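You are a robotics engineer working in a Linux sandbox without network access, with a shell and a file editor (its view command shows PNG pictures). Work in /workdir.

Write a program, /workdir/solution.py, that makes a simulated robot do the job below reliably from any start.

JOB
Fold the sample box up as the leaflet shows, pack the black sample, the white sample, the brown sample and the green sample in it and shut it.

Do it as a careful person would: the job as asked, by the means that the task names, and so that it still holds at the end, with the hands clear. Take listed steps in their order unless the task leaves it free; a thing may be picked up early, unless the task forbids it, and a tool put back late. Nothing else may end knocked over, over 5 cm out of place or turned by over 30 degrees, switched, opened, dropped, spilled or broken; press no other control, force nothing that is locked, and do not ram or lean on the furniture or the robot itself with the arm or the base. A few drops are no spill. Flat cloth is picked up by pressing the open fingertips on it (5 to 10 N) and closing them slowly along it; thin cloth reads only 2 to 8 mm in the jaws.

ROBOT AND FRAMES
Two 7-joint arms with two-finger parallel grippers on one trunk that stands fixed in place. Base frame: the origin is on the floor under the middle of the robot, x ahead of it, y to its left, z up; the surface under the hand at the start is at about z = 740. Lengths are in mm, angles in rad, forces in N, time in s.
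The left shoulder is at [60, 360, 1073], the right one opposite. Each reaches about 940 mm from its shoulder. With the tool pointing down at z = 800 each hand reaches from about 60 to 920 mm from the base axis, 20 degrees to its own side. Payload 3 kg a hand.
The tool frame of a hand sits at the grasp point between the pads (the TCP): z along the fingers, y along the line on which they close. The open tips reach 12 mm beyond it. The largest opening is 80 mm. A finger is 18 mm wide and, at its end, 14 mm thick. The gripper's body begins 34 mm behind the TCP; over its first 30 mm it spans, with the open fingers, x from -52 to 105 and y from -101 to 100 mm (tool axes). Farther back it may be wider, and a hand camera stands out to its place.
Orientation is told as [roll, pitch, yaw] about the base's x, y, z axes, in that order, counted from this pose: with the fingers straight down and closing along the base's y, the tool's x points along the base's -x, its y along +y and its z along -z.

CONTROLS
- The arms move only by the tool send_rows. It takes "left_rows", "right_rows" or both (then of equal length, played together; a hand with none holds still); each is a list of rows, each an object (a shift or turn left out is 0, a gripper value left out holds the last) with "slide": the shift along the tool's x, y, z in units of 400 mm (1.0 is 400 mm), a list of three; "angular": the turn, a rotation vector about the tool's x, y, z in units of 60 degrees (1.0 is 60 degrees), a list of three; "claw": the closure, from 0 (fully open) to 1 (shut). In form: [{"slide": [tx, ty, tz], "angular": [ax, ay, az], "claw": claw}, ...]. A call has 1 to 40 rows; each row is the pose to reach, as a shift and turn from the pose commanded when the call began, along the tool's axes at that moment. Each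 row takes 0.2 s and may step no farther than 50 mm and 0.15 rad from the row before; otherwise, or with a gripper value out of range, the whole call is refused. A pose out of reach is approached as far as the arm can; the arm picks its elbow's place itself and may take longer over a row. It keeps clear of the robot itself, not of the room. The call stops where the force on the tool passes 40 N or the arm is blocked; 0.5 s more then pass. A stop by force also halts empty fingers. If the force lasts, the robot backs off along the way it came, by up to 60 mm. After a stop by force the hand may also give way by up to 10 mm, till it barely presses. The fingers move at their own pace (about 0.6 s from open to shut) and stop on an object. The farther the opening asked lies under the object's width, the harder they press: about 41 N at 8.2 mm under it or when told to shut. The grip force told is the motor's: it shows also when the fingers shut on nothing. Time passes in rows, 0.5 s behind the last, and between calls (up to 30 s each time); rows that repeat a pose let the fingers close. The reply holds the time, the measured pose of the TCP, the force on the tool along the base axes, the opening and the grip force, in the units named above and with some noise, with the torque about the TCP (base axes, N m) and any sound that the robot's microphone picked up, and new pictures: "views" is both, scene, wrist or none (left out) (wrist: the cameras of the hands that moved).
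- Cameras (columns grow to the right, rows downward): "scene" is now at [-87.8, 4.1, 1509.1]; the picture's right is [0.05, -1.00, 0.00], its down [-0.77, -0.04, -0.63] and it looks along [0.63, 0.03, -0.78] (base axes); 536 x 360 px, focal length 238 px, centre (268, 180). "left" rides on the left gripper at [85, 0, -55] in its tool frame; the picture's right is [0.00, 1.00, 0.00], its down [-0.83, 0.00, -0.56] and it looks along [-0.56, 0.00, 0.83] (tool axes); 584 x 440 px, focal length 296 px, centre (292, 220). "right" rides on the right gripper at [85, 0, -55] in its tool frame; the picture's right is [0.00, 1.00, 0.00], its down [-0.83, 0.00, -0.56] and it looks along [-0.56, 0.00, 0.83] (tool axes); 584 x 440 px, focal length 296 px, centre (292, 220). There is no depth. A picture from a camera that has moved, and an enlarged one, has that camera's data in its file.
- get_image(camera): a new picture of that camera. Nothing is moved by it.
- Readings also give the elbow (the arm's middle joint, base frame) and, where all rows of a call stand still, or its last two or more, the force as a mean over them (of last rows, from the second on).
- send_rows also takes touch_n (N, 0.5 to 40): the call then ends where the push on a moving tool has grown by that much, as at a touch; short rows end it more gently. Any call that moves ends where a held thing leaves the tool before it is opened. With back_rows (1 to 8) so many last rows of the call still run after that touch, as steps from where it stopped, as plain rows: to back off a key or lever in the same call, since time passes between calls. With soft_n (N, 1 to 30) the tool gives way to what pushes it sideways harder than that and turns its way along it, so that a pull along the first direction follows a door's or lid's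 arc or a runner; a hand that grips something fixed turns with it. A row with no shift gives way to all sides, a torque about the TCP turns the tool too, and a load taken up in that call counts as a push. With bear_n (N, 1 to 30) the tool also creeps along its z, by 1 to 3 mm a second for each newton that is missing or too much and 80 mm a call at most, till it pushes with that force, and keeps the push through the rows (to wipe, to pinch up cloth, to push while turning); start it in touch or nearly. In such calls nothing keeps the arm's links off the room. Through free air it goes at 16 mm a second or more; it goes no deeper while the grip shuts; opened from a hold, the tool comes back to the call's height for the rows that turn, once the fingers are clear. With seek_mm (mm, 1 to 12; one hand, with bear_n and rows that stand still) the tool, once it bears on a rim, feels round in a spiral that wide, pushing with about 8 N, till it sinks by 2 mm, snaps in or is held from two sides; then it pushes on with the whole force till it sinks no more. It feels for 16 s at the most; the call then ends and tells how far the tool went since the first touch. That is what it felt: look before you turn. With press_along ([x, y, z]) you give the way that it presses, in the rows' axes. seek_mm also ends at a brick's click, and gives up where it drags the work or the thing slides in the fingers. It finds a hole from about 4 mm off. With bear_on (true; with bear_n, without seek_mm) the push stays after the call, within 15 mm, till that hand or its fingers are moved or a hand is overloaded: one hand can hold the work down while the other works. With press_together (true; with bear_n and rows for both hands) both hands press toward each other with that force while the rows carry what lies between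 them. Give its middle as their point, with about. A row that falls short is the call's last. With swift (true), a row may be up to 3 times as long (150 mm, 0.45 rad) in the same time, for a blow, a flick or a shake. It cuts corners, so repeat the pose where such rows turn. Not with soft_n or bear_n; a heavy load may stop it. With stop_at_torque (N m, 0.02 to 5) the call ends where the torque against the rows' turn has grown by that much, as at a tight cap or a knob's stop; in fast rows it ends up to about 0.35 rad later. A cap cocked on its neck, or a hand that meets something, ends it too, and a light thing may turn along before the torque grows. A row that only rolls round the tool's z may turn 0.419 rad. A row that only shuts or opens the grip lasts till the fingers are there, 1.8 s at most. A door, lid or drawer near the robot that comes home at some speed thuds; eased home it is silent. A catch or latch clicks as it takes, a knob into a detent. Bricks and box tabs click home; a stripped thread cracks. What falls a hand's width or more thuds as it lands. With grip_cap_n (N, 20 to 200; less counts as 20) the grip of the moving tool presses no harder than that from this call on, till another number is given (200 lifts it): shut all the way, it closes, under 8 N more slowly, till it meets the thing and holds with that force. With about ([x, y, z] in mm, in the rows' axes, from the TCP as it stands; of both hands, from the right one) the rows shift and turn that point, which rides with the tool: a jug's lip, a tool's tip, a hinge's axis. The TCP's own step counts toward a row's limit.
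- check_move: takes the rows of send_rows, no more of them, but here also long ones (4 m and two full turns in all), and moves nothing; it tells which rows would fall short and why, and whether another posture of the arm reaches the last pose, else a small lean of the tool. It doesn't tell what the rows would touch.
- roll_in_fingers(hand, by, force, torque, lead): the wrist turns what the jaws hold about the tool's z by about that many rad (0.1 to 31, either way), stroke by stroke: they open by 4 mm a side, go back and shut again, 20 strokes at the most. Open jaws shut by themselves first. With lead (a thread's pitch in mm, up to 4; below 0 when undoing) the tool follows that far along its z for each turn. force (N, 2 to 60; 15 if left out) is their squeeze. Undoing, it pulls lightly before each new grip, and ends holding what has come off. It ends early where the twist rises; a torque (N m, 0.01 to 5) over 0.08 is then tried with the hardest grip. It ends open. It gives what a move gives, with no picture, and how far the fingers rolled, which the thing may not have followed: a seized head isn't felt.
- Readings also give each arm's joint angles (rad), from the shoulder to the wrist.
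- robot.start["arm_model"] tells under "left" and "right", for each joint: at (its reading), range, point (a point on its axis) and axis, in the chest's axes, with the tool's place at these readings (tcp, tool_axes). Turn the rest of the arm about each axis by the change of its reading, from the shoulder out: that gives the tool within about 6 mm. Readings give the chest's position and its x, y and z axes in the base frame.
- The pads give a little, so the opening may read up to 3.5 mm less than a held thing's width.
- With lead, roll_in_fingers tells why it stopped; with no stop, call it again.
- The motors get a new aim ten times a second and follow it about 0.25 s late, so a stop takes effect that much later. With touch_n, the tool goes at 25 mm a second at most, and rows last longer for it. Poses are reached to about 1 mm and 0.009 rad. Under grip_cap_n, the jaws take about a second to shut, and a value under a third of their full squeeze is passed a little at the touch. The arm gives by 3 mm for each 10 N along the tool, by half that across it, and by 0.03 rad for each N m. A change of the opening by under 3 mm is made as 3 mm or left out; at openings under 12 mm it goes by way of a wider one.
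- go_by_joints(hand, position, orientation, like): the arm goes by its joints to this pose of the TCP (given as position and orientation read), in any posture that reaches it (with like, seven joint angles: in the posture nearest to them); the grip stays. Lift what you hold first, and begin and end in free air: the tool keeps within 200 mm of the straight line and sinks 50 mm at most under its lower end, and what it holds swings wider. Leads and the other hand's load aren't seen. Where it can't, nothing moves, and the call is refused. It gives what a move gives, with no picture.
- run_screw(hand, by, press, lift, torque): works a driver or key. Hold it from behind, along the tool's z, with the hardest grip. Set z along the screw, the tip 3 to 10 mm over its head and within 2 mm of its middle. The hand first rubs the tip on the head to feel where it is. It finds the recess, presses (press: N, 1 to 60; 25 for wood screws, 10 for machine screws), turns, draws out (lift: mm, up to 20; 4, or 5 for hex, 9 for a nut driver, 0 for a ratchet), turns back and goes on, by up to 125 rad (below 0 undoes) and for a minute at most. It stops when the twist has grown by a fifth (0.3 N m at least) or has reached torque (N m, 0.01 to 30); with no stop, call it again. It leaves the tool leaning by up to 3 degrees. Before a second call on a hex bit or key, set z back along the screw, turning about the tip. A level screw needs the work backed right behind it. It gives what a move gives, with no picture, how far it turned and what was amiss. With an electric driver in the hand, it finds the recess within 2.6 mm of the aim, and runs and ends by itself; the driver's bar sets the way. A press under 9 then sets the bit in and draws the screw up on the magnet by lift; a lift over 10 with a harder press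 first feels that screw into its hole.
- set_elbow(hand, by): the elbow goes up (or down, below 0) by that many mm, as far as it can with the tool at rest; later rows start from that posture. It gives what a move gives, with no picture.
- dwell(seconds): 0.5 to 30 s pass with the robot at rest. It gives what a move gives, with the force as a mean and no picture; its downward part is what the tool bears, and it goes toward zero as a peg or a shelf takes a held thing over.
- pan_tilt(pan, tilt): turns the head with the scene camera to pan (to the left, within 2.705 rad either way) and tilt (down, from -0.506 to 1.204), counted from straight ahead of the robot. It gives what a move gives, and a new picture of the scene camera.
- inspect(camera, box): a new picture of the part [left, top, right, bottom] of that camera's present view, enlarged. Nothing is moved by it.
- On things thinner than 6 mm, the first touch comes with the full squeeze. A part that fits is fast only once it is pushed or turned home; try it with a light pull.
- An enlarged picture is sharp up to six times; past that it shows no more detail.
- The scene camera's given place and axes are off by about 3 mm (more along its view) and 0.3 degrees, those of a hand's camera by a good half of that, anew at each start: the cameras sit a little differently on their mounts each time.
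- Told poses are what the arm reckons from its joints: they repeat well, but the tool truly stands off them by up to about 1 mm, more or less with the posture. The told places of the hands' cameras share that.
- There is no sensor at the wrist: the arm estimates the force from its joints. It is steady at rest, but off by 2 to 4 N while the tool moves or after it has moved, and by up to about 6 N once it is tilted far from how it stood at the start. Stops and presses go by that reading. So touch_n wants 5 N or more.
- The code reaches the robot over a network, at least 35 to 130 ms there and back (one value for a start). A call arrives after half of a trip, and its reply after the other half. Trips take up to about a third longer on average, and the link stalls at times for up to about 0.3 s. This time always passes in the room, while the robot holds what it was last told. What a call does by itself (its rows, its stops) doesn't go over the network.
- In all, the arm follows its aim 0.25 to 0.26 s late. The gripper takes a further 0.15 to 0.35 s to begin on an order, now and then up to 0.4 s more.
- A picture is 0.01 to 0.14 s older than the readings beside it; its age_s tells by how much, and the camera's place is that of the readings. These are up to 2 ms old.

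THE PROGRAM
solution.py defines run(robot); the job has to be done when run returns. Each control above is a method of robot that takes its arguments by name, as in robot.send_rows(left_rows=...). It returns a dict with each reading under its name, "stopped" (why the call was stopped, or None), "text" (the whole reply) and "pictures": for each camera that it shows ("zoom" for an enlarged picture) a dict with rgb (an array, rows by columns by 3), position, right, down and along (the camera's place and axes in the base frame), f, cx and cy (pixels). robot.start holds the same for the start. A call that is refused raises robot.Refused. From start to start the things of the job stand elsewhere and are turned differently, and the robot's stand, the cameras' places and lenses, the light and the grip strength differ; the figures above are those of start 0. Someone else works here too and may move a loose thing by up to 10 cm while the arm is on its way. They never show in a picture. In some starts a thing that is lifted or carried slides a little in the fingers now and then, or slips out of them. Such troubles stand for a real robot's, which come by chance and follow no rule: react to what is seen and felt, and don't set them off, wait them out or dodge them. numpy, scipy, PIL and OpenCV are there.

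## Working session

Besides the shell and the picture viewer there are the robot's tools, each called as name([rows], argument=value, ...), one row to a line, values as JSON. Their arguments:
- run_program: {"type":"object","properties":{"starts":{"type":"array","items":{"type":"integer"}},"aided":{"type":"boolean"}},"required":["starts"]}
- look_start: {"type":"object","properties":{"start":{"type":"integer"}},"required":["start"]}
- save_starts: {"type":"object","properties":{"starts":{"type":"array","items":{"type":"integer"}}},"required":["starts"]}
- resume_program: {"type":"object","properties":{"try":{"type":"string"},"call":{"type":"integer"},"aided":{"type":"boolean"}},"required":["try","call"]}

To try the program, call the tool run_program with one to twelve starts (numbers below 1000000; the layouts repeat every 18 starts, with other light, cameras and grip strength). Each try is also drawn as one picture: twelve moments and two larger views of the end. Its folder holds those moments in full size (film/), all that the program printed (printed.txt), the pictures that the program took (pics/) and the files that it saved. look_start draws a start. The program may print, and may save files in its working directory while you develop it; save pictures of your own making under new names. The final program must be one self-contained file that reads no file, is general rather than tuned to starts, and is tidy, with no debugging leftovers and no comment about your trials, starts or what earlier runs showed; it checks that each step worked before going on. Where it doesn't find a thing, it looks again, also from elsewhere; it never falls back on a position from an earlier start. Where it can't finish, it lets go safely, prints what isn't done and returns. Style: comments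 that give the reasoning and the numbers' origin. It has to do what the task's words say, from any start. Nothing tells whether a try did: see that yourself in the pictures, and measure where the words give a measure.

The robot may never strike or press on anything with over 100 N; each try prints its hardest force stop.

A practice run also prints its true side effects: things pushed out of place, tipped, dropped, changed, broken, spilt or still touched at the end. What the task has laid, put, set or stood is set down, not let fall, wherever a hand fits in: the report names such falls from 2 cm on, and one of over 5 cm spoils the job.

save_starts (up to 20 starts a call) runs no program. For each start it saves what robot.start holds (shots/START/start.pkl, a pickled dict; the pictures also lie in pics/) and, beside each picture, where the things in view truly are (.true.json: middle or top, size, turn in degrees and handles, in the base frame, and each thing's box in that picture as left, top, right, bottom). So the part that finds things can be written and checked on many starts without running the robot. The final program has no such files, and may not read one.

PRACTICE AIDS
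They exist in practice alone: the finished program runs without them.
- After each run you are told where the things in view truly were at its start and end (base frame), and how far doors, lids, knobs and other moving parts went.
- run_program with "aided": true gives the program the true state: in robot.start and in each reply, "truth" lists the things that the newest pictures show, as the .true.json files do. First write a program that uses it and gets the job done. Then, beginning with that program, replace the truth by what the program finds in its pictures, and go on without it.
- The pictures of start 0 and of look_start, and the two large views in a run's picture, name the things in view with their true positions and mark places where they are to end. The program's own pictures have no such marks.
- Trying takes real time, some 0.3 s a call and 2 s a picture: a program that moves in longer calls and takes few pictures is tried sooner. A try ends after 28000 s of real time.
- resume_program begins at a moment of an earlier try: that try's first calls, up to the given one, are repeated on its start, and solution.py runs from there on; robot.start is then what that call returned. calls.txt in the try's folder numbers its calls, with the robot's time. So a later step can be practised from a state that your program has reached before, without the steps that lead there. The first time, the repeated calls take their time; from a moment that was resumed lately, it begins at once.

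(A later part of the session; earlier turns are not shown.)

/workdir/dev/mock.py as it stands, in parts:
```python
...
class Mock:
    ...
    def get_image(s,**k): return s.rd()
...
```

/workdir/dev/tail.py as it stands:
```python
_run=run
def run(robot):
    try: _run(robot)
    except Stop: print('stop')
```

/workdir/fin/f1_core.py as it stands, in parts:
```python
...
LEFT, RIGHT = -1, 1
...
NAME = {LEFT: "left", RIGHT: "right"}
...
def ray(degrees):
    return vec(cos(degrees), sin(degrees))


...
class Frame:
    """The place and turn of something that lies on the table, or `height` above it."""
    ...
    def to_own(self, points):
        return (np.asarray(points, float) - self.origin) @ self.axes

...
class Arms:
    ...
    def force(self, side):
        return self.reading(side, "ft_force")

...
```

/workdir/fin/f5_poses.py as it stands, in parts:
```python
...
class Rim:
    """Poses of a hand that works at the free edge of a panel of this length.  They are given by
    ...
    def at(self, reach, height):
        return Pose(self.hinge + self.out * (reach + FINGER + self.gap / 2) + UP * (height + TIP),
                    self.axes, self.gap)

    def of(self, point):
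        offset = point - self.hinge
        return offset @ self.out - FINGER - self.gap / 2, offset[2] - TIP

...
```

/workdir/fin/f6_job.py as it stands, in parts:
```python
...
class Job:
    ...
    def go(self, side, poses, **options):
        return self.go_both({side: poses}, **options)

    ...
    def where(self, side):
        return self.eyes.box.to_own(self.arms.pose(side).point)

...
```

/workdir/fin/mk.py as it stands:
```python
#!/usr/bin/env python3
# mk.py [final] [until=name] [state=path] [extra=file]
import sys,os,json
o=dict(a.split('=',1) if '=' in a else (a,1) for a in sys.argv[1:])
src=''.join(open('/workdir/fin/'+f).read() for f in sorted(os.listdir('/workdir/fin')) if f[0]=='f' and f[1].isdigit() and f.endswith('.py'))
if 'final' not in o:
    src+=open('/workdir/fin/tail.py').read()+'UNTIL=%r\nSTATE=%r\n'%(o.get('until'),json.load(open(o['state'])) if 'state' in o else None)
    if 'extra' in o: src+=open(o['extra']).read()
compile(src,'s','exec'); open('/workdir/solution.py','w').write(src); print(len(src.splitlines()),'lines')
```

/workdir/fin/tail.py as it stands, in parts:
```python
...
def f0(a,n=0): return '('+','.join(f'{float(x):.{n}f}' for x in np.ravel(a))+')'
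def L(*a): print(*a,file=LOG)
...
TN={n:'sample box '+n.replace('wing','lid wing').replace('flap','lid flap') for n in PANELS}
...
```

```bash
cd /workdir; grep -n "PRINT" runs/101_start73/log.txt | cut -c1-200; awk '/PRINT/{exit} {print}' runs/101_start73/log.txt | tail -22 | cut -c1-220; echo ------; awk '/STEP.*black/{f=1} f' runs/101_start75/log.txt | cut -c1-230 | head -48
```

```text
64:PRINT #77 Trouble with the right side: stopped in row 7 (left hand): the force on the tool passed its limit at 73 N (the readings are from after the stop); the commanded pose is now the measured on
  #53 100 send_ 4  R(80.0,18.4,89.3) F(1,-2,1) w0.0  
  #54 105 send_ 18  L(-543.1,37.5,190.5) F(-1,-0,-0) w0.0 R(553.0,-194.0,190.7) F(-1,1,1) w0.0  
  #55 108 go_by  {'hand': 'left'} L(-541.5,36.2,190.5) F(-0,-0,0) w0.0 R(552.5,-194.1,190.9) F(-1,0,1) w0.0  
 LOOK #56 p20 share (0.90) (475.8,21.2,-78.0) err (-0.2,-0.8,-0.0) ls 85/85, lfe -0/-9, lbe -10/-9 cpu 0.1
 AROUND p22 leaflet (768,413,-88) (765,418,-90) board (496,-276,68) edge (289,100,0) samples bl(612,-319,74) wh(540,-292,66) br(467,-265,67) gr(394,-238,76) (3,1,1,1) cpu 0.2
STEP #59 t=108 right side ['right', 'left'] room 46 elbows (-26,534,1335) (-19,-528,1342)
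  #60 114 send_ 19  L(-78.3,19.2,87.9) F(-1,0,-0) w0.0 R(137.3,-14.6,89.3) F(1,-1,0) w0.0  
 LOOK #63 p25 share (0.86) (475.5,21.2,-78.1) err (-0.5,-0.8,-0.1) ls 85/85, lfe -0/-9, lbe -10/-9 cpu 0.1
  #64 116 send_ 2  L(-78.4,18.8,59.5) F(-1,0,-0) w0.0  
  #65 118 send_ 9 {'touch_n': 12} L(-78.9,19.2,18.7) F(-0,0,1) w0.0  
  #66 120 send_ 5  L(-78.9,19.4,15.1) F(-3,-1,9) w0.0  
  #67 122 send_ 7 {'bear_n': 28, 'bear_on': True} L(-78.7,19.6,15.0) F(-8,-5,29) w0.0  
  #68 123 send_ 2  R(136.9,-15.1,62.4) F(0,-0,3) w0.0 pin29  
  #69 125 send_ 9 {'touch_n': 12} R(136.6,-15.5,18.5) F(-0,1,1) w0.0 pin29  
  #70 127 send_ 6  R(137.0,-15.4,14.7) F(-0,1,5) w0.0 pin28  
  #71 129 send_ 6  R(165.3,-15.6,13.0) F(-1,1,1) w0.0 pin28  
  #72 130 send_ 1  R(162.4,-14.9,12.4) F(-1,1,1) w0.0 pin28  
  #73 131 send_ 1  R(159.2,-15.8,13.0) F(-1,1,0) w0.0 pin28  
  #74 132 send_ 3  R(156.8,-15.4,12.1) F(3,-1,1) w0.0 pin28  
  #75 133 send_ 2  R(156.7,-15.4,12.2) F(5,-0,1) w0.0 pin28  
  #76 134 send_ 2  R(156.6,-15.4,12.2) F(7,-0,1) w0.0 pin28  
  #77 136 send_ 7  R(151.7,-15.1,30.5) F(-0,-1,-0) w0.0 pin-0 STOP stopped in row 7 (left hand): the force on the tool passed its limit at 73 N (the readings are from after the  
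------
STEP #365 t=633 black sample ['right'] room 19 elbows (-24,535,1336) (-38,-556,1315)
  #366 638 send_ 13  R(218.8,187.9,100.6) F(-1,-0,0) w59.8  
 SAMPLE #367 p96 black right reach 140 h12 0.87 (682,-194,83) err(0.9,0.3,0.0) z12 h3 0.70 (683,-192,-99) err(1.3,-1.0,-2.0) z12
  #368 640 send_ 4  R(258.3,175.5,62.6) F(-0,1,0) w59.8  
  #369 642 send_ 8 {'touch_n': 10} R(257.3,175.8,27.3) F(-0,-1,2) w59.8  
  #370 644 send_ 3 {'grip_cap_n': 200} R(257.7,175.9,27.5) F(0,-1,2) w45.0  
  #371 645 send_ 3  R(257.3,175.6,71.5) F(1,-0,-2) w45.0  
  #372 646 send_ 15  R(209.5,87.7,71.6) F(-2,0,1) w14.3 STOP stopped in row 4 (right hand): the held thing left the tool; the commanded pose is now the measured one 
PRINT #372 Trouble with the black sample: stopped in row 4 (right hand): the held thing left the tool; the commanded pose is now the measured one
  #373 648 send_ 3  R(209.4,87.9,71.7) F(-1,0,1) w35.0  
  #374 649 send_ 3  R(209.6,86.7,129.5) F(1,1,0) w35.0  
  #375 652 send_ 13  R(555.9,-172.9,189.5) F(-1,-0,-1) w0.0  
  #376 653 go_by  {'hand': 'right'} L(-543.2,51.3,190.0) F(-0,-1,1) w0.0 R(556.1,-172.0,190.3) F(-2,0,-0) w0.0  
 LOOK #377 p97 share (0.77) (457.9,18.4,-78.4) err (-0.1,-0.6,-0.4) fw 90/89, wt 80/80, iw 99/98, flap 101/101, ls 87/89, lfe 90/90, lbe 85/84, lw 55/57, rs 83/89, rfe 90/90, rbe 91/90, rw 58/57 cpu 0.0
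 AROUND p99 leaflet (730,480,-80) (728,483,-81) board (560,-168,80) edge (287,100,0) samples bl(654,-184,-101) wh(604,-179,74) br(527,-165,76) gr(451,-151,84) (4,1,1,1) cpu 0.2
STEP #381 t=653 black sample ['right'] room 19 elbows (-25,535,1335) (-26,-535,1335)
  #382 657 send_ 12  R(205.2,164.4,99.7) F(-1,0,1) w60.1  
 SAMPLE #383 p100 black right reach 140 h12 0.91 (657,-185,80) err(1.7,0.3,0.0) z12 h3 0.72 (658,-183,78) err(-0.6,1.2,-2.0) z12
  #384 659 send_ 4  R(242.8,152.7,62.3) F(-1,0,0) w60.1  
  #385 660 send_ 8 {'touch_n': 10} R(244.6,153.0,44.3) F(1,-0,1) w60.1 STOP stopped in row 6 (right hand): the force on the tool changed by as much as was asked; the commanded pose now l 
PRINT #385 Trouble with the black sample: the fingers met something beside it
  #386 662 send_ 5  R(243.7,152.4,129.4) F(-1,-1,1) w60.1  
  #387 666 send_ 15  R(554.8,-173.2,188.8) F(-1,1,0) w0.0  
 LOOK #388 p101 share (0.76) (457.9,18.5,-78.4) err (-0.1,-0.5,-0.4) fw 90/89, wt 80/80, iw 99/98, flap 101/101, ls 87/89, lfe 90/90, lbe 85/84, lw 55/57, rs 83/89, rfe 90/90, rbe 91/90, rw 58/57 cpu 0.1
 AROUND p103 leaflet (730,480,-80) (728,483,-81) board (560,-168,80) edge (287,100,0) samples bl(654,-184,79) wh(603,-179,75) br(527,-165,76) gr(451,-151,84) (4,2,1,1) cpu 0.2
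STEP #392 t=666 black sample ['right'] room 19 elbows (-25,535,1335) (-38,-555,1316)
  #393 670 send_ 12  R(203.8,163.3,99.4) F(-0,-0,1) w59.8  
 SAMPLE #394 p104 black right reach 140 h12 0.91 (658,-185,81) err(1.8,1.5,1.0) z12 h3 0.76 (659,-183,78) err(-0.8,1.8,-2.0) z12
  #395 671 send_ 4  R(243.5,153.8,60.9) F(0,-0,0) w59.8  
  #396 673 send_ 8 {'touch_n': 10} R(244.8,153.5,44.3) F(1,1,2) w59.8 STOP stopped in row 6 (right hand): the force on the tool changed by as much as was asked; the commanded pose now l 
PRINT #396 Trouble with the black sample: the fingers met something beside it
  #397 675 send_ 5  R(243.5,153.2,129.8) F(0,0,2) w59.8  
  #398 679 send_ 15  R(555.8,-172.3,188.6) F(-1,0,0) w0.0  
  #399 680 go_by  {'hand': 'right'} L(-542.6,51.2,190.1) F(-0,-1,0) w0.0 R(555.2,-172.2,189.5) F(-1,1,0) w0.0  
 LOOK #400 p105 share (0.78) (457.9,18.4,-78.5) err (-0.1,-0.6,-0.5) fw 90/89, wt 80/80, iw 99/98, flap 101/101, ls 87/89, lfe 90/90, lbe 85/84, lw 55/57, rs 83/89, rfe 90/90, rbe 91/90, rw 58/57 cpu 0.1
 AROUND p107 leaflet (730,480,-80) (728,483,-81) board (560,-168,80) edge (287,100,0) samples bl(654,-184,79) wh(604,-179,74) br(527,-165,76) gr(451,-151,-96) (4,1,1,1) cpu 0.2
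STEP #404 t=680 black sample ['right'] room 19 elbows (-25,536,1335) (-25,-535,1335)
  #405 684 send_ 12  R(204.2,164.0,99.3) F(-1,1,-0) w60.1  
 SAMPLE #406 p108 black right reach 140 h12 0.89 (657,-185,80) err(2.0,0.4,0.0) z12 h3 0.74 (659,-182,78) err(-1.1,1.7,-2.0) z12
  #407 686 send_ 4  R(243.4,151.9,60.9) F(-1,-0,0) w60.1  
  #408 688 send_ 8 {'touch_n': 10} R(244.5,153.1,44.4) F(-2,0,1) w60.1 STOP stopped in row 6 (right hand): the force on the tool changed by as much as was asked; the commanded pose now l 
PRINT #408 Trouble with the black sample: the fingers met something beside it
  #409 690 send_ 5  R(242.4,152.3,130.0) F(-2,-1,0) w60.1  
  #410 693 send_ 15  R(554.8,-172.5,190.9) F(-2,-1,1) w0.0  
 LOOK #411 p109 share (0.78) (457.9,18.5,-78.4) err (-0.1,-0.5,-0.4) fw 90/89, wt 80/80, iw 99/98, flap 101/101, ls 87/89, lfe 90/90, lbe 85/84, lw 55/57, rs 83/89, rfe 90/90, rbe 91/90, rw 58/57 cpu 0.1
 AROUND p111 leaflet (730,480,-80) (728,483,-81) board (556,-168,80) edge (287,100,0) samples bl(655,-184,80) wh(603,-179,75) br(528,-165,76) gr(451,-150,84) (3,2,1,1) cpu 0.2
STEP #415 t=693 black sample ['right'] room 19 elbows (-25,536,1335) (-37,-554,1317)
  #416 697 send_ 12  R(203.7,164.1,99.7) F(-2,-0,2) w60.1  
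```

```bash
cd /workdir; awk '/PRINT/{f=1} f' runs/101_start73/log.txt | head -12 | cut -c1-220; grep -E "^(6[0-9]|7[0-9]) " runs/101_start73/joints.txt; echo; awk '/PRINT/{exit} {print}' runs/101_start76/log.txt | tail -12 | cut -c1-220;  awk '/PRINT/{f=1} f' runs/101_start76/log.txt | head -8 | cut -c1-220; grep -n "^SAMPLE\|^BOARD" fin/f*.py
```

```text
PRINT #77 Trouble with the right side: stopped in row 7 (left hand): the force on the tool passed its limit at 73 N (the readings are from after the stop); the commanded pose is now the measured one
  #78 138 send_ 5  R(151.6,-15.1,129.4) F(0,-0,-1) w0.0 pin-0  
  #79 139 send_ 4  L(-78.3,20.8,36.7) F(1,-0,-0) w0.0  
  #80 141 send_ 5  L(-79.4,20.1,129.3) F(-1,0,0) w0.0  
  #81 147 send_ 18  L(-543.0,36.8,189.1) F(0,1,0) w0.0 R(552.2,-194.6,191.8) F(-1,-0,1) w0.0  
  #82 148 go_by  {'hand': 'right'} L(-542.9,37.8,189.2) F(-1,2,1) w0.0 R(551.9,-193.6,190.0) F(-0,1,2) w0.0  
 LOOK #83 p26 share (0.94) (476.0,26.6,-78.8) err (-0.0,-0.4,0.2) ls 85/85, lfe -0/-9, lbe -10/-9, rs 11/1 cpu 0.2
 AROUND p28 leaflet (768,413,-88) (765,418,-90) board (496,-276,68) edge (289,100,0) samples bl(613,-319,73) wh(540,-292,66) br(467,-265,67) gr(394,-238,74) (2,1,1,2) cpu 0.2
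STEP #86 t=148 right side ['right', 'left'] room 48 elbows (-27,540,1331) (-24,-534,1336)
  #87 154 send_ 19  L(-78.1,19.3,90.5) F(1,0,-0) w0.0 R(136.6,-15.7,91.3) F(-0,1,1) w0.0  
 LOOK #90 p31 share (0.88) (475.6,26.4,-78.8) err (-0.4,-0.6,0.2) ls 85/85, lfe -0/-9, lbe -10/-9, rs 11/6 cpu 0.1
  #91 156 send_ 2  L(-78.6,19.1,62.3) F(-0,1,1) w0.0  
60 (-0.407,0.492,0.880,2.375,-0.742,0.571,-0.297) (-1.883,-0.394,2.461,2.391,0.522,0.496,-0.066)
64 (-0.330,0.555,0.784,2.354,-0.829,0.531,-0.236) (-1.883,-0.394,2.461,2.391,0.522,0.497,-0.066)
65 (-0.230,0.649,0.660,2.309,-0.941,0.476,-0.157) (-1.883,-0.394,2.461,2.391,0.522,0.497,-0.066)
66 (-0.222,0.656,0.648,2.304,-0.949,0.471,-0.150) (-1.883,-0.394,2.461,2.391,0.522,0.497,-0.066)
67 (-0.218,0.656,0.644,2.304,-0.951,0.469,-0.148) (-1.883,-0.394,2.461,2.391,0.522,0.497,-0.066)
68 (-0.216,0.658,0.644,2.302,-0.953,0.469,-0.148) (-1.936,-0.468,2.532,2.372,0.618,0.456,-0.134)
69 (-0.216,0.658,0.644,2.302,-0.953,0.469,-0.150) (-1.943,-0.611,2.573,2.314,0.831,0.426,-0.283)
70 (-0.216,0.658,0.644,2.302,-0.953,0.469,-0.150) (-1.913,-0.637,2.548,2.306,0.887,0.438,-0.319)
71 (-0.216,0.658,0.644,2.302,-0.953,0.469,-0.150) (-1.953,-0.632,2.543,2.327,0.913,0.429,-0.396)
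72 (-0.216,0.658,0.644,2.302,-0.953,0.469,-0.150) (-1.950,-0.637,2.543,2.321,0.913,0.431,-0.389)
73 (-0.216,0.658,0.644,2.302,-0.953,0.469,-0.150) (-1.943,-0.635,2.541,2.321,0.911,0.433,-0.382)
74 (-0.216,0.658,0.644,2.302,-0.953,0.469,-0.150) (-1.936,-0.641,2.541,2.318,0.911,0.435,-0.372)
75 (-0.216,0.658,0.644,2.302,-0.953,0.469,-0.150) (-1.934,-0.641,2.539,2.318,0.909,0.435,-0.368)
76 (-0.216,0.658,0.644,2.302,-0.953,0.469,-0.150) (-1.932,-0.642,2.538,2.316,0.909,0.435,-0.367)
77 (-0.218,0.656,0.646,2.302,-0.949,0.471,-0.152) (-1.878,-0.602,2.482,2.335,0.864,0.464,-0.328)
78 (-0.218,0.656,0.646,2.304,-0.949,0.469,-0.152) (-1.602,-0.360,2.140,2.412,0.531,0.604,-0.094)
79 (-0.264,0.604,0.702,2.328,-0.888,0.494,-0.195) (-1.604,-0.360,2.140,2.410,0.531,0.604,-0.094)

  #336 589 send_ 4  R(79.0,239.8,15.0) F(2,-1,6) w0.0  
  #337 590 send_ 2  R(79.0,240.0,15.0) F(2,-2,8) w0.0  
  #338 592 send_ 7 {'bear_n': 28, 'bear_on': True} R(78.6,240.8,14.8) F(4,-10,28) w0.0  
  #339 594 send_ 2  L(-126.8,185.1,61.3) F(-0,-0,0) w0.0 pin28  
  #340 597 send_ 9 {'touch_n': 12} L(-126.5,185.1,18.9) F(0,-0,1) w0.0 pin28  
  #341 598 send_ 6  L(-126.6,185.5,15.1) F(-1,0,7) w0.0 pin27  
  #342 600 send_ 6  L(-155.0,185.7,12.9) F(0,-1,1) w0.0 pin27  
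  #343 601 send_ 1  L(-152.0,185.3,12.8) F(1,-0,-0) w0.0 pin27  
  #344 602 send_ 1  L(-149.0,184.8,12.7) F(-0,-1,1) w0.0 pin28  
  #345 603 send_ 3  L(-146.7,185.4,13.3) F(-7,-2,4) w0.0 pin27  
  #346 605 send_ 7  L(-141.6,184.9,31.5) F(-12,-2,-2) w0.0 pin28  
  #347 606 send_ 5  L(-141.9,185.6,29.3) F(0,-1,-0) w0.0 pin2 STOP stopped in row 3 (right hand): the force on the tool passed its limit at 40 N (the readings are from after the 
PRINT #347 Trouble with the left wing: stopped in row 3 (right hand): the force on the tool passed its limit at 40 N (the readings are from after the stop); the commanded pose is now the measured one
  #348 609 send_ 6  L(-141.6,185.7,130.5) F(-0,1,0) w0.0 pin4  
  #349 610 send_ 4  R(80.3,243.1,36.7) F(-1,1,2) w0.0  
  #350 612 send_ 5  R(80.3,243.1,129.7) F(-2,-0,1) w0.0  
  #351 617 send_ 20  L(-595.0,109.2,192.0) F(0,-0,0) w0.0 R(494.3,-154.0,190.2) F(-2,1,2) w0.0  
  #352 618 go_by  {'hand': 'left'} L(-595.1,109.0,189.8) F(1,-1,1) w0.0 R(493.8,-153.5,189.7) F(-1,-1,2) w0.0  
 LOOK #353 p88 share (0.84) (437.0,-47.4,-75.8) err (1.0,-0.4,0.2) fw 90/89, wt 80/81, iw 99/98, flap 103/102, ls 82/90, lfe 90/90, lbe 86/84, lw 5/1, rs 87/89, rfe 90/90, rbe 92/90, rw 57/57 cpu 0.2
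 AROUND p90 leaflet (728,418,-86) (726,421,-86) board (671,-268,56) edge (286,115,3) samples bl(779,-336,61) wh(714,-293,54) br(646,-252,55) gr(582,-209,61) (2,2,2,2) cpu 0.2
fin/f2_model.py:43:BOARD = vec(100, 310, 12)
fin/f2_model.py:44:SAMPLE = vec(70, 45, 20)
fin/f2_model.py:45:SAMPLE_PITCH = 78.0
```

```bash
cd /workdir; grep -hE "passed its limit" runs/0[5-9]*/log.txt runs/1*/log.txt | grep -v PRINT | cut -c1-200; grep -lE "passed its limit" runs/0[5-9]*/log.txt runs/1*/log.txt
```

```text
{"stopped": "stopped in row 6 (left hand): the force on the tool passed its limit at 40 N (the readings are from after the stop); the commanded pose is now the measured one", "text": "t: 22.0\nleft_po
  #32 53 send_ 7 {'bear_n': 28, 'bear_on': True} R(70.1,19.4,15.3) F(-2,0,0) w0.0 STOP stopped in row 2 (right hand): the force on the tool passed its limit at 40 N (the readings are from after the 
  #383 701 send_ 3  R(40.1,42.7,17.3) F(-1,-1,0) w50.1 STOP stopped in row 1 (right hand): the force on the tool passed its limit at 40 N (the readings are from after the 
  #330 614 send_ 5  R(143.9,187.2,25.9) F(1,2,-2) w0.0 STOP stopped in row 3 (left hand): the force on the tool passed its limit at 50 N (the readings are from after the  
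  #357 653 send_ 5  R(143.8,188.3,25.8) F(-0,3,-0) w0.0 STOP stopped in row 3 (left hand): the force on the tool passed its limit at 44 N (the readings are from after the  
  #402 722 send_ 5  R(145.3,185.0,24.9) F(-0,3,-1) w0.0 STOP stopped in row 4 (left hand): the force on the tool passed its limit at 50 N (the readings are from after the  
  #379 674 send_ 5  L(-146.0,185.5,23.9) F(-1,1,0) w0.0 STOP stopped in row 4 (right hand): the force on the tool passed its limit at 57 N (the readings are from after the 
  #295 553 send_ 5  R(145.6,184.4,25.0) F(1,-0,-0) w0.0 STOP stopped in row 4 (left hand): the force on the tool passed its limit at 55 N (the readings are from after the  
  #322 594 send_ 7  R(140.9,186.9,30.8) F(-0,1,-0) w0.0 STOP stopped in row 7 (left hand): the force on the tool passed its limit at 64 N (the readings are from after the  
  #348 635 send_ 5  R(145.3,183.8,23.1) F(0,1,1) w0.0 STOP stopped in row 4 (left hand): the force on the tool passed its limit at 69 N (the readings are from after the  
  #376 678 send_ 5  R(146.2,186.8,24.8) F(1,1,-1) w0.0 STOP stopped in row 4 (left hand): the force on the tool passed its limit at 52 N (the readings are from after the  
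  #403 718 send_ 5  R(145.7,186.7,25.3) F(-0,0,0) w0.0 STOP stopped in row 4 (left hand): the force on the tool passed its limit at 63 N (the readings are from after the  
  #395 723 send_ 27  L(-75.1,-16.0,107.7) F(-1,0,1) w0.0 R(23.0,-81.4,109.2) F(1,-0,0) w30.4 STOP stopped in row 3 (right hand): the force on the tool passed its limit at 41 N (the readings are from a
  #396 724 send_ 15  L(-85.0,-30.6,114.1) F(-3,-1,2) w0.0 STOP stopped in row 2 (right hand): the force on the tool passed its limit at 40 N (the readings are from after the left hand out of reach, ap
  #472 873 send_ 5  R(140.3,186.6,25.2) F(1,0,-1) w0.0 STOP stopped in row 3 (left hand): the force on the tool passed its limit at 40 N (the readings are from after the  
  #502 923 send_ 5  R(139.9,184.9,25.8) F(0,0,0) w0.0 STOP stopped in row 3 (left hand): the force on the tool passed its limit at 45 N (the readings are from after the  
  #600 1085 send_ 5  L(-146.0,184.4,23.6) F(1,-1,2) w0.0 STOP stopped in row 4 (right hand): the force on the tool passed its limit at 40 N (the readings are from after the 
  #627 1131 send_ 5  L(-149.1,184.8,22.6) F(-1,-0,-1) w0.0 STOP stopped in row 4 (right hand): the force on the tool passed its limit at 41 N (the readings are from after the 
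  #675 1209 send_ 5  L(-146.7,184.1,24.5) F(-2,0,-1) w0.0 STOP stopped in row 4 (right hand): the force on the tool passed its limit at 40 N (the readings are from after the 
  #718 1278 send_ 18  L(-144.2,184.7,22.6) F(-0,1,-1) w0.0 STOP stopped in row 6 (right hand): the force on the tool passed its limit at 40 N (the readings are from after the 
  #748 1327 send_ 6  L(-146.5,186.1,24.5) F(-1,-2,-1) w0.0 STOP stopped in row 5 (right hand): the force on the tool passed its limit at 42 N (the readings are from after the 
  #287 545 send_ 5  R(143.8,185.8,25.3) F(1,3,-2) w0.0 STOP stopped in row 4 (left hand): the force on the tool passed its limit at 54 N (the readings are from after the  
  #314 584 send_ 5  R(144.5,187.1,25.6) F(-0,1,-1) w0.0 STOP stopped in row 4 (left hand): the force on the tool passed its limit at 165 N (the readings are from after the 
  #379 688 send_ 18  R(143.0,187.3,24.0) F(0,0,-0) w0.0 STOP stopped in row 8 (left hand): the force on the tool passed its limit at 40 N (the readings are from after the  
  #408 734 send_ 5  R(143.9,185.4,24.4) F(1,2,-0) w0.0 STOP stopped in row 4 (left hand): the force on the tool passed its limit at 171 N (the readings are from after the 
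  #452 806 send_ 5  R(145.3,183.0,24.6) F(1,0,-2) w0.0 STOP stopped in row 4 (left hand): the force on the tool passed its limit at 43 N (the readings are from after the  
  #333 614 send_ 5  L(-144.4,183.0,26.2) F(-1,-0,-0) w0.0 STOP stopped in row 3 (right hand): the force on the tool passed its limit at 43 N (the readings are from after the 
  #306 554 send_ 18  R(142.6,185.2,24.6) F(0,1,0) w0.0 STOP stopped in row 7 (left hand): the force on the tool passed its limit at 45 N (the readings are from after the  
  #382 672 send_ 5  L(-143.6,183.9,24.8) F(-1,1,-1) w0.0 STOP stopped in row 4 (right hand): the force on the tool passed its limit at 41 N (the readings are from after the 
  #408 711 send_ 5  L(-142.9,183.9,26.4) F(-1,0,-0) w0.0 STOP stopped in row 4 (right hand): the force on the tool passed its limit at 44 N (the readings are from after the 
  #435 754 send_ 5  L(-142.8,186.2,24.5) F(-2,0,-2) w0.0 STOP stopped in row 4 (right hand): the force on the tool passed its limit at 60 N (the readings are from after the 
  #463 793 send_ 5  L(-143.6,185.1,25.3) F(-1,1,-1) w0.0 STOP stopped in row 4 (right hand): the force on the tool passed its limit at 54 N (the readings are from after the 
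  #309 528 send_ 26  L(-85.1,-25.8,113.5) F(-2,2,-0) w0.0 R(24.6,-84.7,109.9) F(3,0,3) w30.1 STOP stopped in row 4 (right hand): the force on the tool passed its limit at 46 N (the readings are from a
  #230 415 send_ 7 {'touch_n': 32} R(22.0,-74.8,52.9) F(2,-1,4) w35.9 pin0 STOP stopped in row 4 (right hand): the force on the tool passed its limit at 53 N (the readings are from after the 
  #191 385 send_ 2 {'touch_n': 32} L(-23.5,-75.3,51.9) F(1,1,4) w32.5 pin5 STOP stopped in row 2 (left hand): the force on the tool passed its limit at 49 N (the readings are from after the  
  #191 388 send_ 4 {'touch_n': 32} L(-24.9,-67.7,31.7) F(1,-1,-1) w30.0 pin3 STOP stopped in row 3 (right hand): the force on the tool passed its limit at 44 N (the readings are from after the 
  #169 376 send_ 2 {'touch_n': 32} R(25.4,-84.7,62.4) F(1,-2,3) w32.1 pin3 STOP stopped in row 2 (right hand): the force on the tool passed its limit at 49 N (the readings are from after the 
  #77 136 send_ 7  R(151.7,-15.1,30.5) F(-0,-1,-0) w0.0 pin-0 STOP stopped in row 7 (left hand): the force on the tool passed its limit at 73 N (the readings are from after the  
  #347 606 send_ 5  L(-141.9,185.6,29.3) F(0,-1,-0) w0.0 pin2 STOP stopped in row 3 (right hand): the force on the tool passed its limit at 40 N (the readings are from after the 
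runs/057_start13/log.txt
runs/060_start12/log.txt
runs/065_start18/log.txt
runs/065_start19/log.txt
runs/065_start23/log.txt
runs/065_start25/log.txt
runs/065_start29/log.txt
runs/065_start30/log.txt
runs/065_start35/log.txt
runs/066_start25/log.txt
runs/080_start53/log.txt
runs/086_start62/log.txt
runs/091_start62/log.txt
runs/094_start53/log.txt
runs/101_start73/log.txt
runs/101_start76/log.txt
```

```bash
cd /workdir/fin; ls ../runs/101_start73/state_* | tr '\n' ' '; cat > xs/spike.py <<'E'
def CUSTOM(job,P):
    E=job.eyes; E.box=Frame(475.5,21.2,-78.1); side=RIGHT; job.arms.pressing.add(LEFT)
    rim=Rim((101.3,-15),(1,0),42,(0,-1,0))
    a=job.arms
    def show(tag):
        P.get_image(camera=NAME[side]); t=lambda n:P.truth.get(TN[n],{}).get('now',np.nan)
        b=P.truth['sample box']
        L('X',tag,'rs %.0f'%t('right side'),'box'+f0(E.box.to_own(b['centre']),1),'W',f0(job.where(side),1),f0(a.force(side)@E.box.axes),'pin',f0(job.where(-side),1),f0(a.force(-side)@E.box.axes))
    show('start')
    felt=rim.of(job.where(side)); L('X felt',felt)
    rim.hinge+=(felt[0]-42)*rim.out; rim.hinge[2]=felt[1]-0.9
    reach=REACH; height=0.9
    for angle in range(6,43,6):
        job.go(side,[rim.at(*(reach*ray(angle)+(0,height-0.7)))],step=5); show(angle)
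REACH=39.5
E
./mk.py state=/workdir/runs/101_start73/state_57.json extra=xs/spike.py && echo built; sed -n '70,78p' ../runs/101_start73/calls.txt; ls ../runs/101_start73
```

```text
../runs/101_start73/state_119.json ../runs/101_start73/state_150.json ../runs/101_start73/state_180.json ../runs/101_start73/state_237.json ../runs/101_start73/state_25.json ../runs/101_start73/state_285.json ../runs/101_start73/state_320.json ../runs/101_start73/state_354.json ../runs/101_start73/state_377.json ../runs/101_start73/state_397.json ../runs/101_start73/state_417.json ../runs/101_start73/state_435.json ../runs/101_start73/state_58.json ../runs/101_start73/state_85.json 70 127.2 s send_rows
71 129.0 s send_rows
72 129.8 s send_rows
73 130.7 s send_rows
74 132.1 s send_rows
75 133.1 s send_rows
76 134.2 s send_rows
77 136.1 s send_rows
78 137.8 s send_rows
calls.txt
film
film.png
joints.txt
log.txt
pics
printed.txt
solution.py
state_119.json
state_150.json
state_180.json
state_237.json
state_25.json
state_285.json
state_320.json
state_354.json
state_377.json
state_397.json
state_417.json
state_435.json
state_58.json
state_85.jsonTraceback (most recent call last):
  File "/workdir/fin/./mk.py", line 7, in <module>
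    src+=open('/workdir/fin/tail.py').read()+'UNTIL=%r\nSTATE=%r\n'%(o.get('until'),json.load(open(o['state'])) if 'state' in o else None)
                                                                                              ~~~~^^^^^^^^^^^^
FileNotFoundError: [Errno 2] No such file or directory: '/workdir/runs/101_start73/state_57.json'
```

```bash
cd /workdir/fin; ls; cat xs/spike.py; sed -n 500,600p f6_job.py
```

```text
collect.py
ed.py
ex.sh
f1_core.py
f2_model.py
f3_vision.py
f4_plan.py
f5_poses.py
f6_job.py
lay.py
layouts.json
lg.sh
lint.py
mk.py
mock.py
off.py
old
sh.sh
smp.sh
t1.py
t10.py
t11.py
t12.py
t13.py
t14.py
t15.py
t2.py
t3.py
t4.py
t5.py
t6.py
t7.py
t8.py
t9.py
tail.py
xl.sh
xs
def CUSTOM(job,P):
    E=job.eyes; E.box=Frame(475.5,21.2,-78.1); side=RIGHT; job.arms.pressing.add(LEFT)
    rim=Rim((101.3,-15),(1,0),42,(0,-1,0))
    a=job.arms
    def show(tag):
        P.get_image(camera=NAME[side]); t=lambda n:P.truth.get(TN[n],{}).get('now',np.nan)
        b=P.truth['sample box']
        L('X',tag,'rs %.0f'%t('right side'),'box'+f0(E.box.to_own(b['centre']),1),'W',f0(job.where(side),1),f0(a.force(side)@E.box.axes),'pin',f0(job.where(-side),1),f0(a.force(-side)@E.box.axes))
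    show('start')
    felt=rim.of(job.where(side)); L('X felt',felt)
    rim.hinge+=(felt[0]-42)*rim.out; rim.hinge[2]=felt[1]-0.9
    reach=REACH; height=0.9
    for angle in range(6,43,6):
        job.go(side,[rim.at(*(reach*ray(angle)+(0,height-0.7)))],step=5); show(angle)
REACH=39.5
                    bend_to = min(bend_to + lack / 0.62, 172)
            if lack > 2 * leeway:
                raise Trouble(f"it stands at {self.eyes.angles[name]:.0f} degrees")

        rests = [tuple(pin.point), tuple(rim.at(rim.length - 20, 0).point)]
        return Step(name, work, {worker: rim.extremes(), -worker: [pin]}, rests, [name])

    def side_step(self, side, worker, v):
        # Roughly upright will do; bent much farther, the side would crease its ears backward.
        rim = Rim((side * 101.3, v), (side, 0), 42, (0, -1, 0))
        return self.crease_step(f"{NAME[side]} side", worker, rim,
                                pin_pose(-side * 78, 20, (-side, 0, 0)), 146, 10, 85, 16)

    def flap_step(self, worker):
        # Past square, so that it clears the front wall when the lid comes down.
        rim = Rim((worker * 50, 277.3), (0, 1), 35.2, (worker, 0, 0))
        return self.crease_step("flap", worker, rim,
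                                pin_pose(-worker * 70, 170, (-worker, 0, 0)), 168, 20, 102, 4)

    def wing_step(self, side):
        # Well short of square: only the wings' spring against the sides keeps the lid shut.
        rim = Rim((side * 97.3, 185), (side, 0), 35.2, (0, -1, 0))
        return self.crease_step(f"{NAME[side]} wing", side, rim,
                                pin_pose(-side * 78, 240, (-side, 0, 0)), 102, 4, 57, 9)

    def seat(self, side, rim, newtons):
        """Feel the card's top, then press the fingertip against the cut edge from the side, a
        hair above the table.  Corrects the rim; returns the reach and height that were asked, or
        None if there is no edge."""
        length = rim.length

        def felt():
            return rim.of(self.where(side))

        self.lower(side, rim.at(length - 20, 7))
        self.go(side, [rim.at(length - 20, 1)], step=1)
        rim.hinge[2] += felt()[1] - CARD
        height = 1.2
        self.go(side, [rim.at(length - 20, 7), rim.at(length + 10, 7), rim.at(length + 10, 3),
                       rim.at(length + 8, height)], step=12)
        for reach in (length + 5, length + 2):
            height += 0.7 * (0.9 - felt()[1])
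            self.go(side, [rim.at(reach, height)])
        height += 0.7 * (0.9 - felt()[1])
        idle, reach = self.arms.force(side), length - 2.5
        for _ in range(5):
            self.go(side, [rim.at(reach, height)], step=3, hold=1)
            push = (self.arms.force(side) - idle) @ self.eyes.box.axes @ rim.out
            if push > newtons - 1.5:
                break
            reach -= min(2.5, (newtons - push) / 3)     # the arm gives 1 mm for 3 N
        if push < 3:
            return None
        shift = felt()[0] - length
        rim.hinge += shift * rim.out
        return reach - shift, height

    def raise_rim(self, side, rim):
        """No finger gets under flat card, but friction on the cut edge carries it up along its
        arc.  Let down from 42 degrees it stays some 10 mm up, and the fingertip goes below it."""
        seated = self.seat(side, rim, 8.5)
        if not seated:
            raise Trouble("the card's edge was not felt")
        (reach, height), length = seated, rim.length

        def on_arc(angle, radius):
            return rim.at(*(radius * ray(angle) + (0, height - 0.7)))

        self.go(side, [on_arc(angle, reach) for angle in range(6, 43, 6)], step=5)
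        self.go(side, [on_arc(32, reach + 1), on_arc(22, length + 0.5), on_arc(14, length + 3),
                       rim.at(length + 6, 8), rim.at(length + 6, 3)], step=8)
        rim.hinge += 0.5 * rim.out

    def bend(self, side, rim, peak, seconds):
        length = rim.length
        way = [rim.at((length - np.interp(angle, (16, 50), (2.5, 0))) * cos(angle),
                      max(3, length * sin(angle) - 7)) for angle in range(16, 73, 7)]
        way += [rim.on_back(angle) for angle in np.linspace(90, peak, 7)]
        self.go(side, way, step=5)
        # The crease's spring holds the hand a few mm short.
        self.go(side, [way[-1]._replace(point=way[-1].point + self.lag(side))])
        self.arms.wait(seconds)
        self.go(side, [rim.on_back(angle) for angle in np.linspace(peak, 60, 6)]
                + [rim.at(length, length - 9), rim.at(length, 60)], step=14)

    # ----------------------------------------------------------------- ears

    def ears_step(self, side):
        wall = f"{NAME[side]} side"
        ears = {1: f"{NAME[side]} back ear", -1: f"{NAME[side]} front ear"}
        pin = pin_pose(-side * 80, 10, (-side, 0, 0))
        outward = tool_axes((side, 0, 0))

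        def look():
            self.lift(side)
            self.go(side, [Pose(vec(side * 110, 0, 130), outward)])
            self.eyes.look(hands=[side], scan=[wall, *ears.values()])

        def work():
            self.come({side: ear_pose(side, 1, -22), -side: pin})
            self.pin(-side, pin)
```

```bash
cd /workdir/fin; sed -n 770,900p f6_job.py; ls ../runs/101_start73 | head -50
```

```text
        if self.arms.clicks == clicks:
            raise Trouble("the tabs did not click")
        self.eyes.angles.update({"front wall": 90, "wall top": 80, "inner wall": 99,
                                 "left front ear": 90, "right front ear": 90})
        self.eyes.look(hands=[worker], loose=["left side", "right side", "front wall"])

    # ----------------------------------------------------------------- packing

    def pack_step(self, colour):
        # A full box is heavy to slide by one wall, so it is only packed where it can be shut too.
        return Step(f"{colour} sample", lambda: self.pack(colour),
                    {RIGHT: [slot_pose(other, 17) for other in COLOURS]}, then=self.shut_step())

    def pack(self, colour):
        try:
            sample = self.locate(colour)
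            # One that slipped out of the fingers may have fallen into its place.
            if lies_packed(sample, self.eyes.box, self.unpacked()[1:]):
                return
            grip = self.pick_up(colour, sample)
        except OutOfReach as trouble:
            # Sliding the box would not help here.
            raise Trouble(trouble) from trouble
        try:
            self.put_in(colour)
        except Trouble:
            if self.arms.holds_sample(RIGHT):
                self.lift(RIGHT, CARRY)
                self.arms.move({RIGHT: [raised(grip, TABLE + CARRY)]}, step=30, holding=True)
                self.set_down(RIGHT, grip, grip.point[2] - 3)
            raise

    def locate(self, colour):
        """A sample as the hand's camera sees it from above: where the head saw it, else wherever
        it may have stayed or fallen."""
        eyes = self.eyes
        spots = [eyes.around.samples.get(colour), eyes.home_of(colour)]
        spots += [Frame(*eyes.box.to_base((u, 15, 0))[:2], eyes.box.yaw) for u in (200, 40)]
        for spot in filter(None, spots):
            for _ in range(3):
                self.arms.move({RIGHT: [survey_pose(colour, spot)]}, hold=1)
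                view = eyes.from_hand(RIGHT)
                sample = eyes.sample_in(view, colour, spot.origin, 140, [BOARD[2], CARD])
                if not sample:
                    break
                if np.linalg.norm((sample.origin - spot.origin)[:2]) < 15:
                    return sample
                spot = sample
        raise Trouble("it is not to be seen")

    def pick_up(self, colour, sample):
        arms = self.arms
        # In the box there is less room for the fingers than on the board.
        inside = (np.abs(self.eyes.box.to_own(sample.origin)[:2]) < 90).all()
        grip = grip_pose(colour, sample, 53 if inside else 60)
        arms.move({RIGHT: [raised(grip, TABLE + 100), raised(grip, TABLE + 62)]}, step=30)
        grip = grip._replace(point=grip.point + arms.lag(RIGHT) * (1, 1, 0))
        arms.move({RIGHT: [raised(grip, TABLE + 58), grip]}, step=5, touch_n=10)
        # Half the sample's height between the fingers is enough to hold it.
        if arms.pose(RIGHT).point[2] > grip.point[2] + 8:
            raise Trouble("the fingers met something beside it")
        arms.set_gap(RIGHT, 0, grip_cap_n=200)
        if not arms.holds_sample(RIGHT):
            arms.set_gap(RIGHT, 80 if arms.opening(RIGHT) > 50 else 53)
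            raise Trouble("the fingers did not close on its sides")
        return grip._replace(gap=None)

    def put_in(self, colour):
        arms, eyes = self.arms, self.eyes
        arms.move({RIGHT: [raised(arms.aim[RIGHT], TABLE + CARRY)]}, step=15, holding=True)
        # In along its own row, so that it never hangs over a sample that is packed already.
        over = slot_pose(colour, CARRY)
        way = [over._replace(point=vec(150, *over.point[1:]))] if self.where(RIGHT)[0] > 150 else []
        for _ in range(3):
            box = eyes.box
            self.go(RIGHT, way + [over], step=30, holding=True)
            eyes.look(hands=[RIGHT])
            if eyes.box.distance(box) < 10:
                break
            way = []
        # Down to just over the other samples, and on with the arm's lag taken out.
        if self.go(RIGHT, [slot_pose(colour, CARRY - 6), slot_pose(colour, 42)], step=5, touch_n=6,
                   holding=True) or not arms.holds_sample(RIGHT):
            raise Trouble("it did not go down between the walls")
        slot = slot_pose(colour, 38)
        slot = eyes.box.pose(slot._replace(point=slot.point + self.lag(RIGHT) * (1, 1, 0)))
        floor = TABLE + CARD + GRIP_HEIGHT
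        arms.move({RIGHT: [slot, slot._replace(point=vec(*slot.point[:2], floor - 4))]}, step=4,
                  touch_n=6, holding=True)
        if arms.pose(RIGHT).point[2] > floor + 13 or not arms.holds_sample(RIGHT):
            raise Trouble("it did not go down to the floor")
        self.finished.add(f"{colour} sample")
        arms.set_gap(RIGHT, SAMPLE[1] + 4.5)

    def set_down(self, side, pose, lowest):
        """Lower what the hand holds under this pose until it rests, and open the fingers."""
        down = Pose(vec(*pose.point[:2], lowest), pose.axes)
        self.arms.move({side: [down]}, step=4, touch_n=6, holding=True)
        self.arms.set_gap(side, 53)

    # ----------------------------------------------------------------- shutting

    def shut_step(self):
        hands = {side: [wing_pose(side, *state) for state in
                        ((0, 0, 128), (20, 4, 94), (45, 9, 94), (87, 30, 94), (87, 76, 110))]
                 for side in SIDES}
        hands[LEFT] += [aside_pose(LEFT), lid_top_pose(50), lid_top_pose(90)]
        hands[RIGHT].append(aside_pose(RIGHT))
        # The hands lean toward the shoulders, which folds the arms tighter than in other steps.
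        return Step("lid", self.shut, hands, FLOOR_CORNERS, ["back wall", "lid"], (-108, -72), 330)

    def carry(self, states, **options):
        return self.go_both({side: [wing_pose(side, *state) for state in states] for side in SIDES},
                            **options)

    def shut(self):
        angles = self.eyes.angles
        # After a try that failed, the wings may be in already.
        if angles["back wall"] + angles["lid"] < 160:
            self.swing_lid(angles["back wall"], angles["lid"])
        else:
            self.come({side: aside_pose(side) for side in SIDES})
        self.press_lid()
        self.check_lid()

    def swing_lid(self, wall, lid):
        """Both hands squeeze the wings in and carry the lid over by them, so that the wings go down
        inside the sides.  The back wall rises first; the lid's own crease follows by a fifth."""
        wide = 107 + 35 * cos(min(self.eyes.angles[f"{NAME[side]} wing"] for side in SIDES))
        beside = {side: wing_pose(side, wall, lid, wide) for side in SIDES}
        self.come(beside)
calls.txt
film
film.png
joints.txt
log.txt
pics
printed.txt
solution.py
state_119.json
state_150.json
state_180.json
state_237.json
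state_25.json
state_285.json
state_320.json
state_354.json
state_377.json
state_397.json
state_417.json
state_435.json
state_58.json
state_85.json
```

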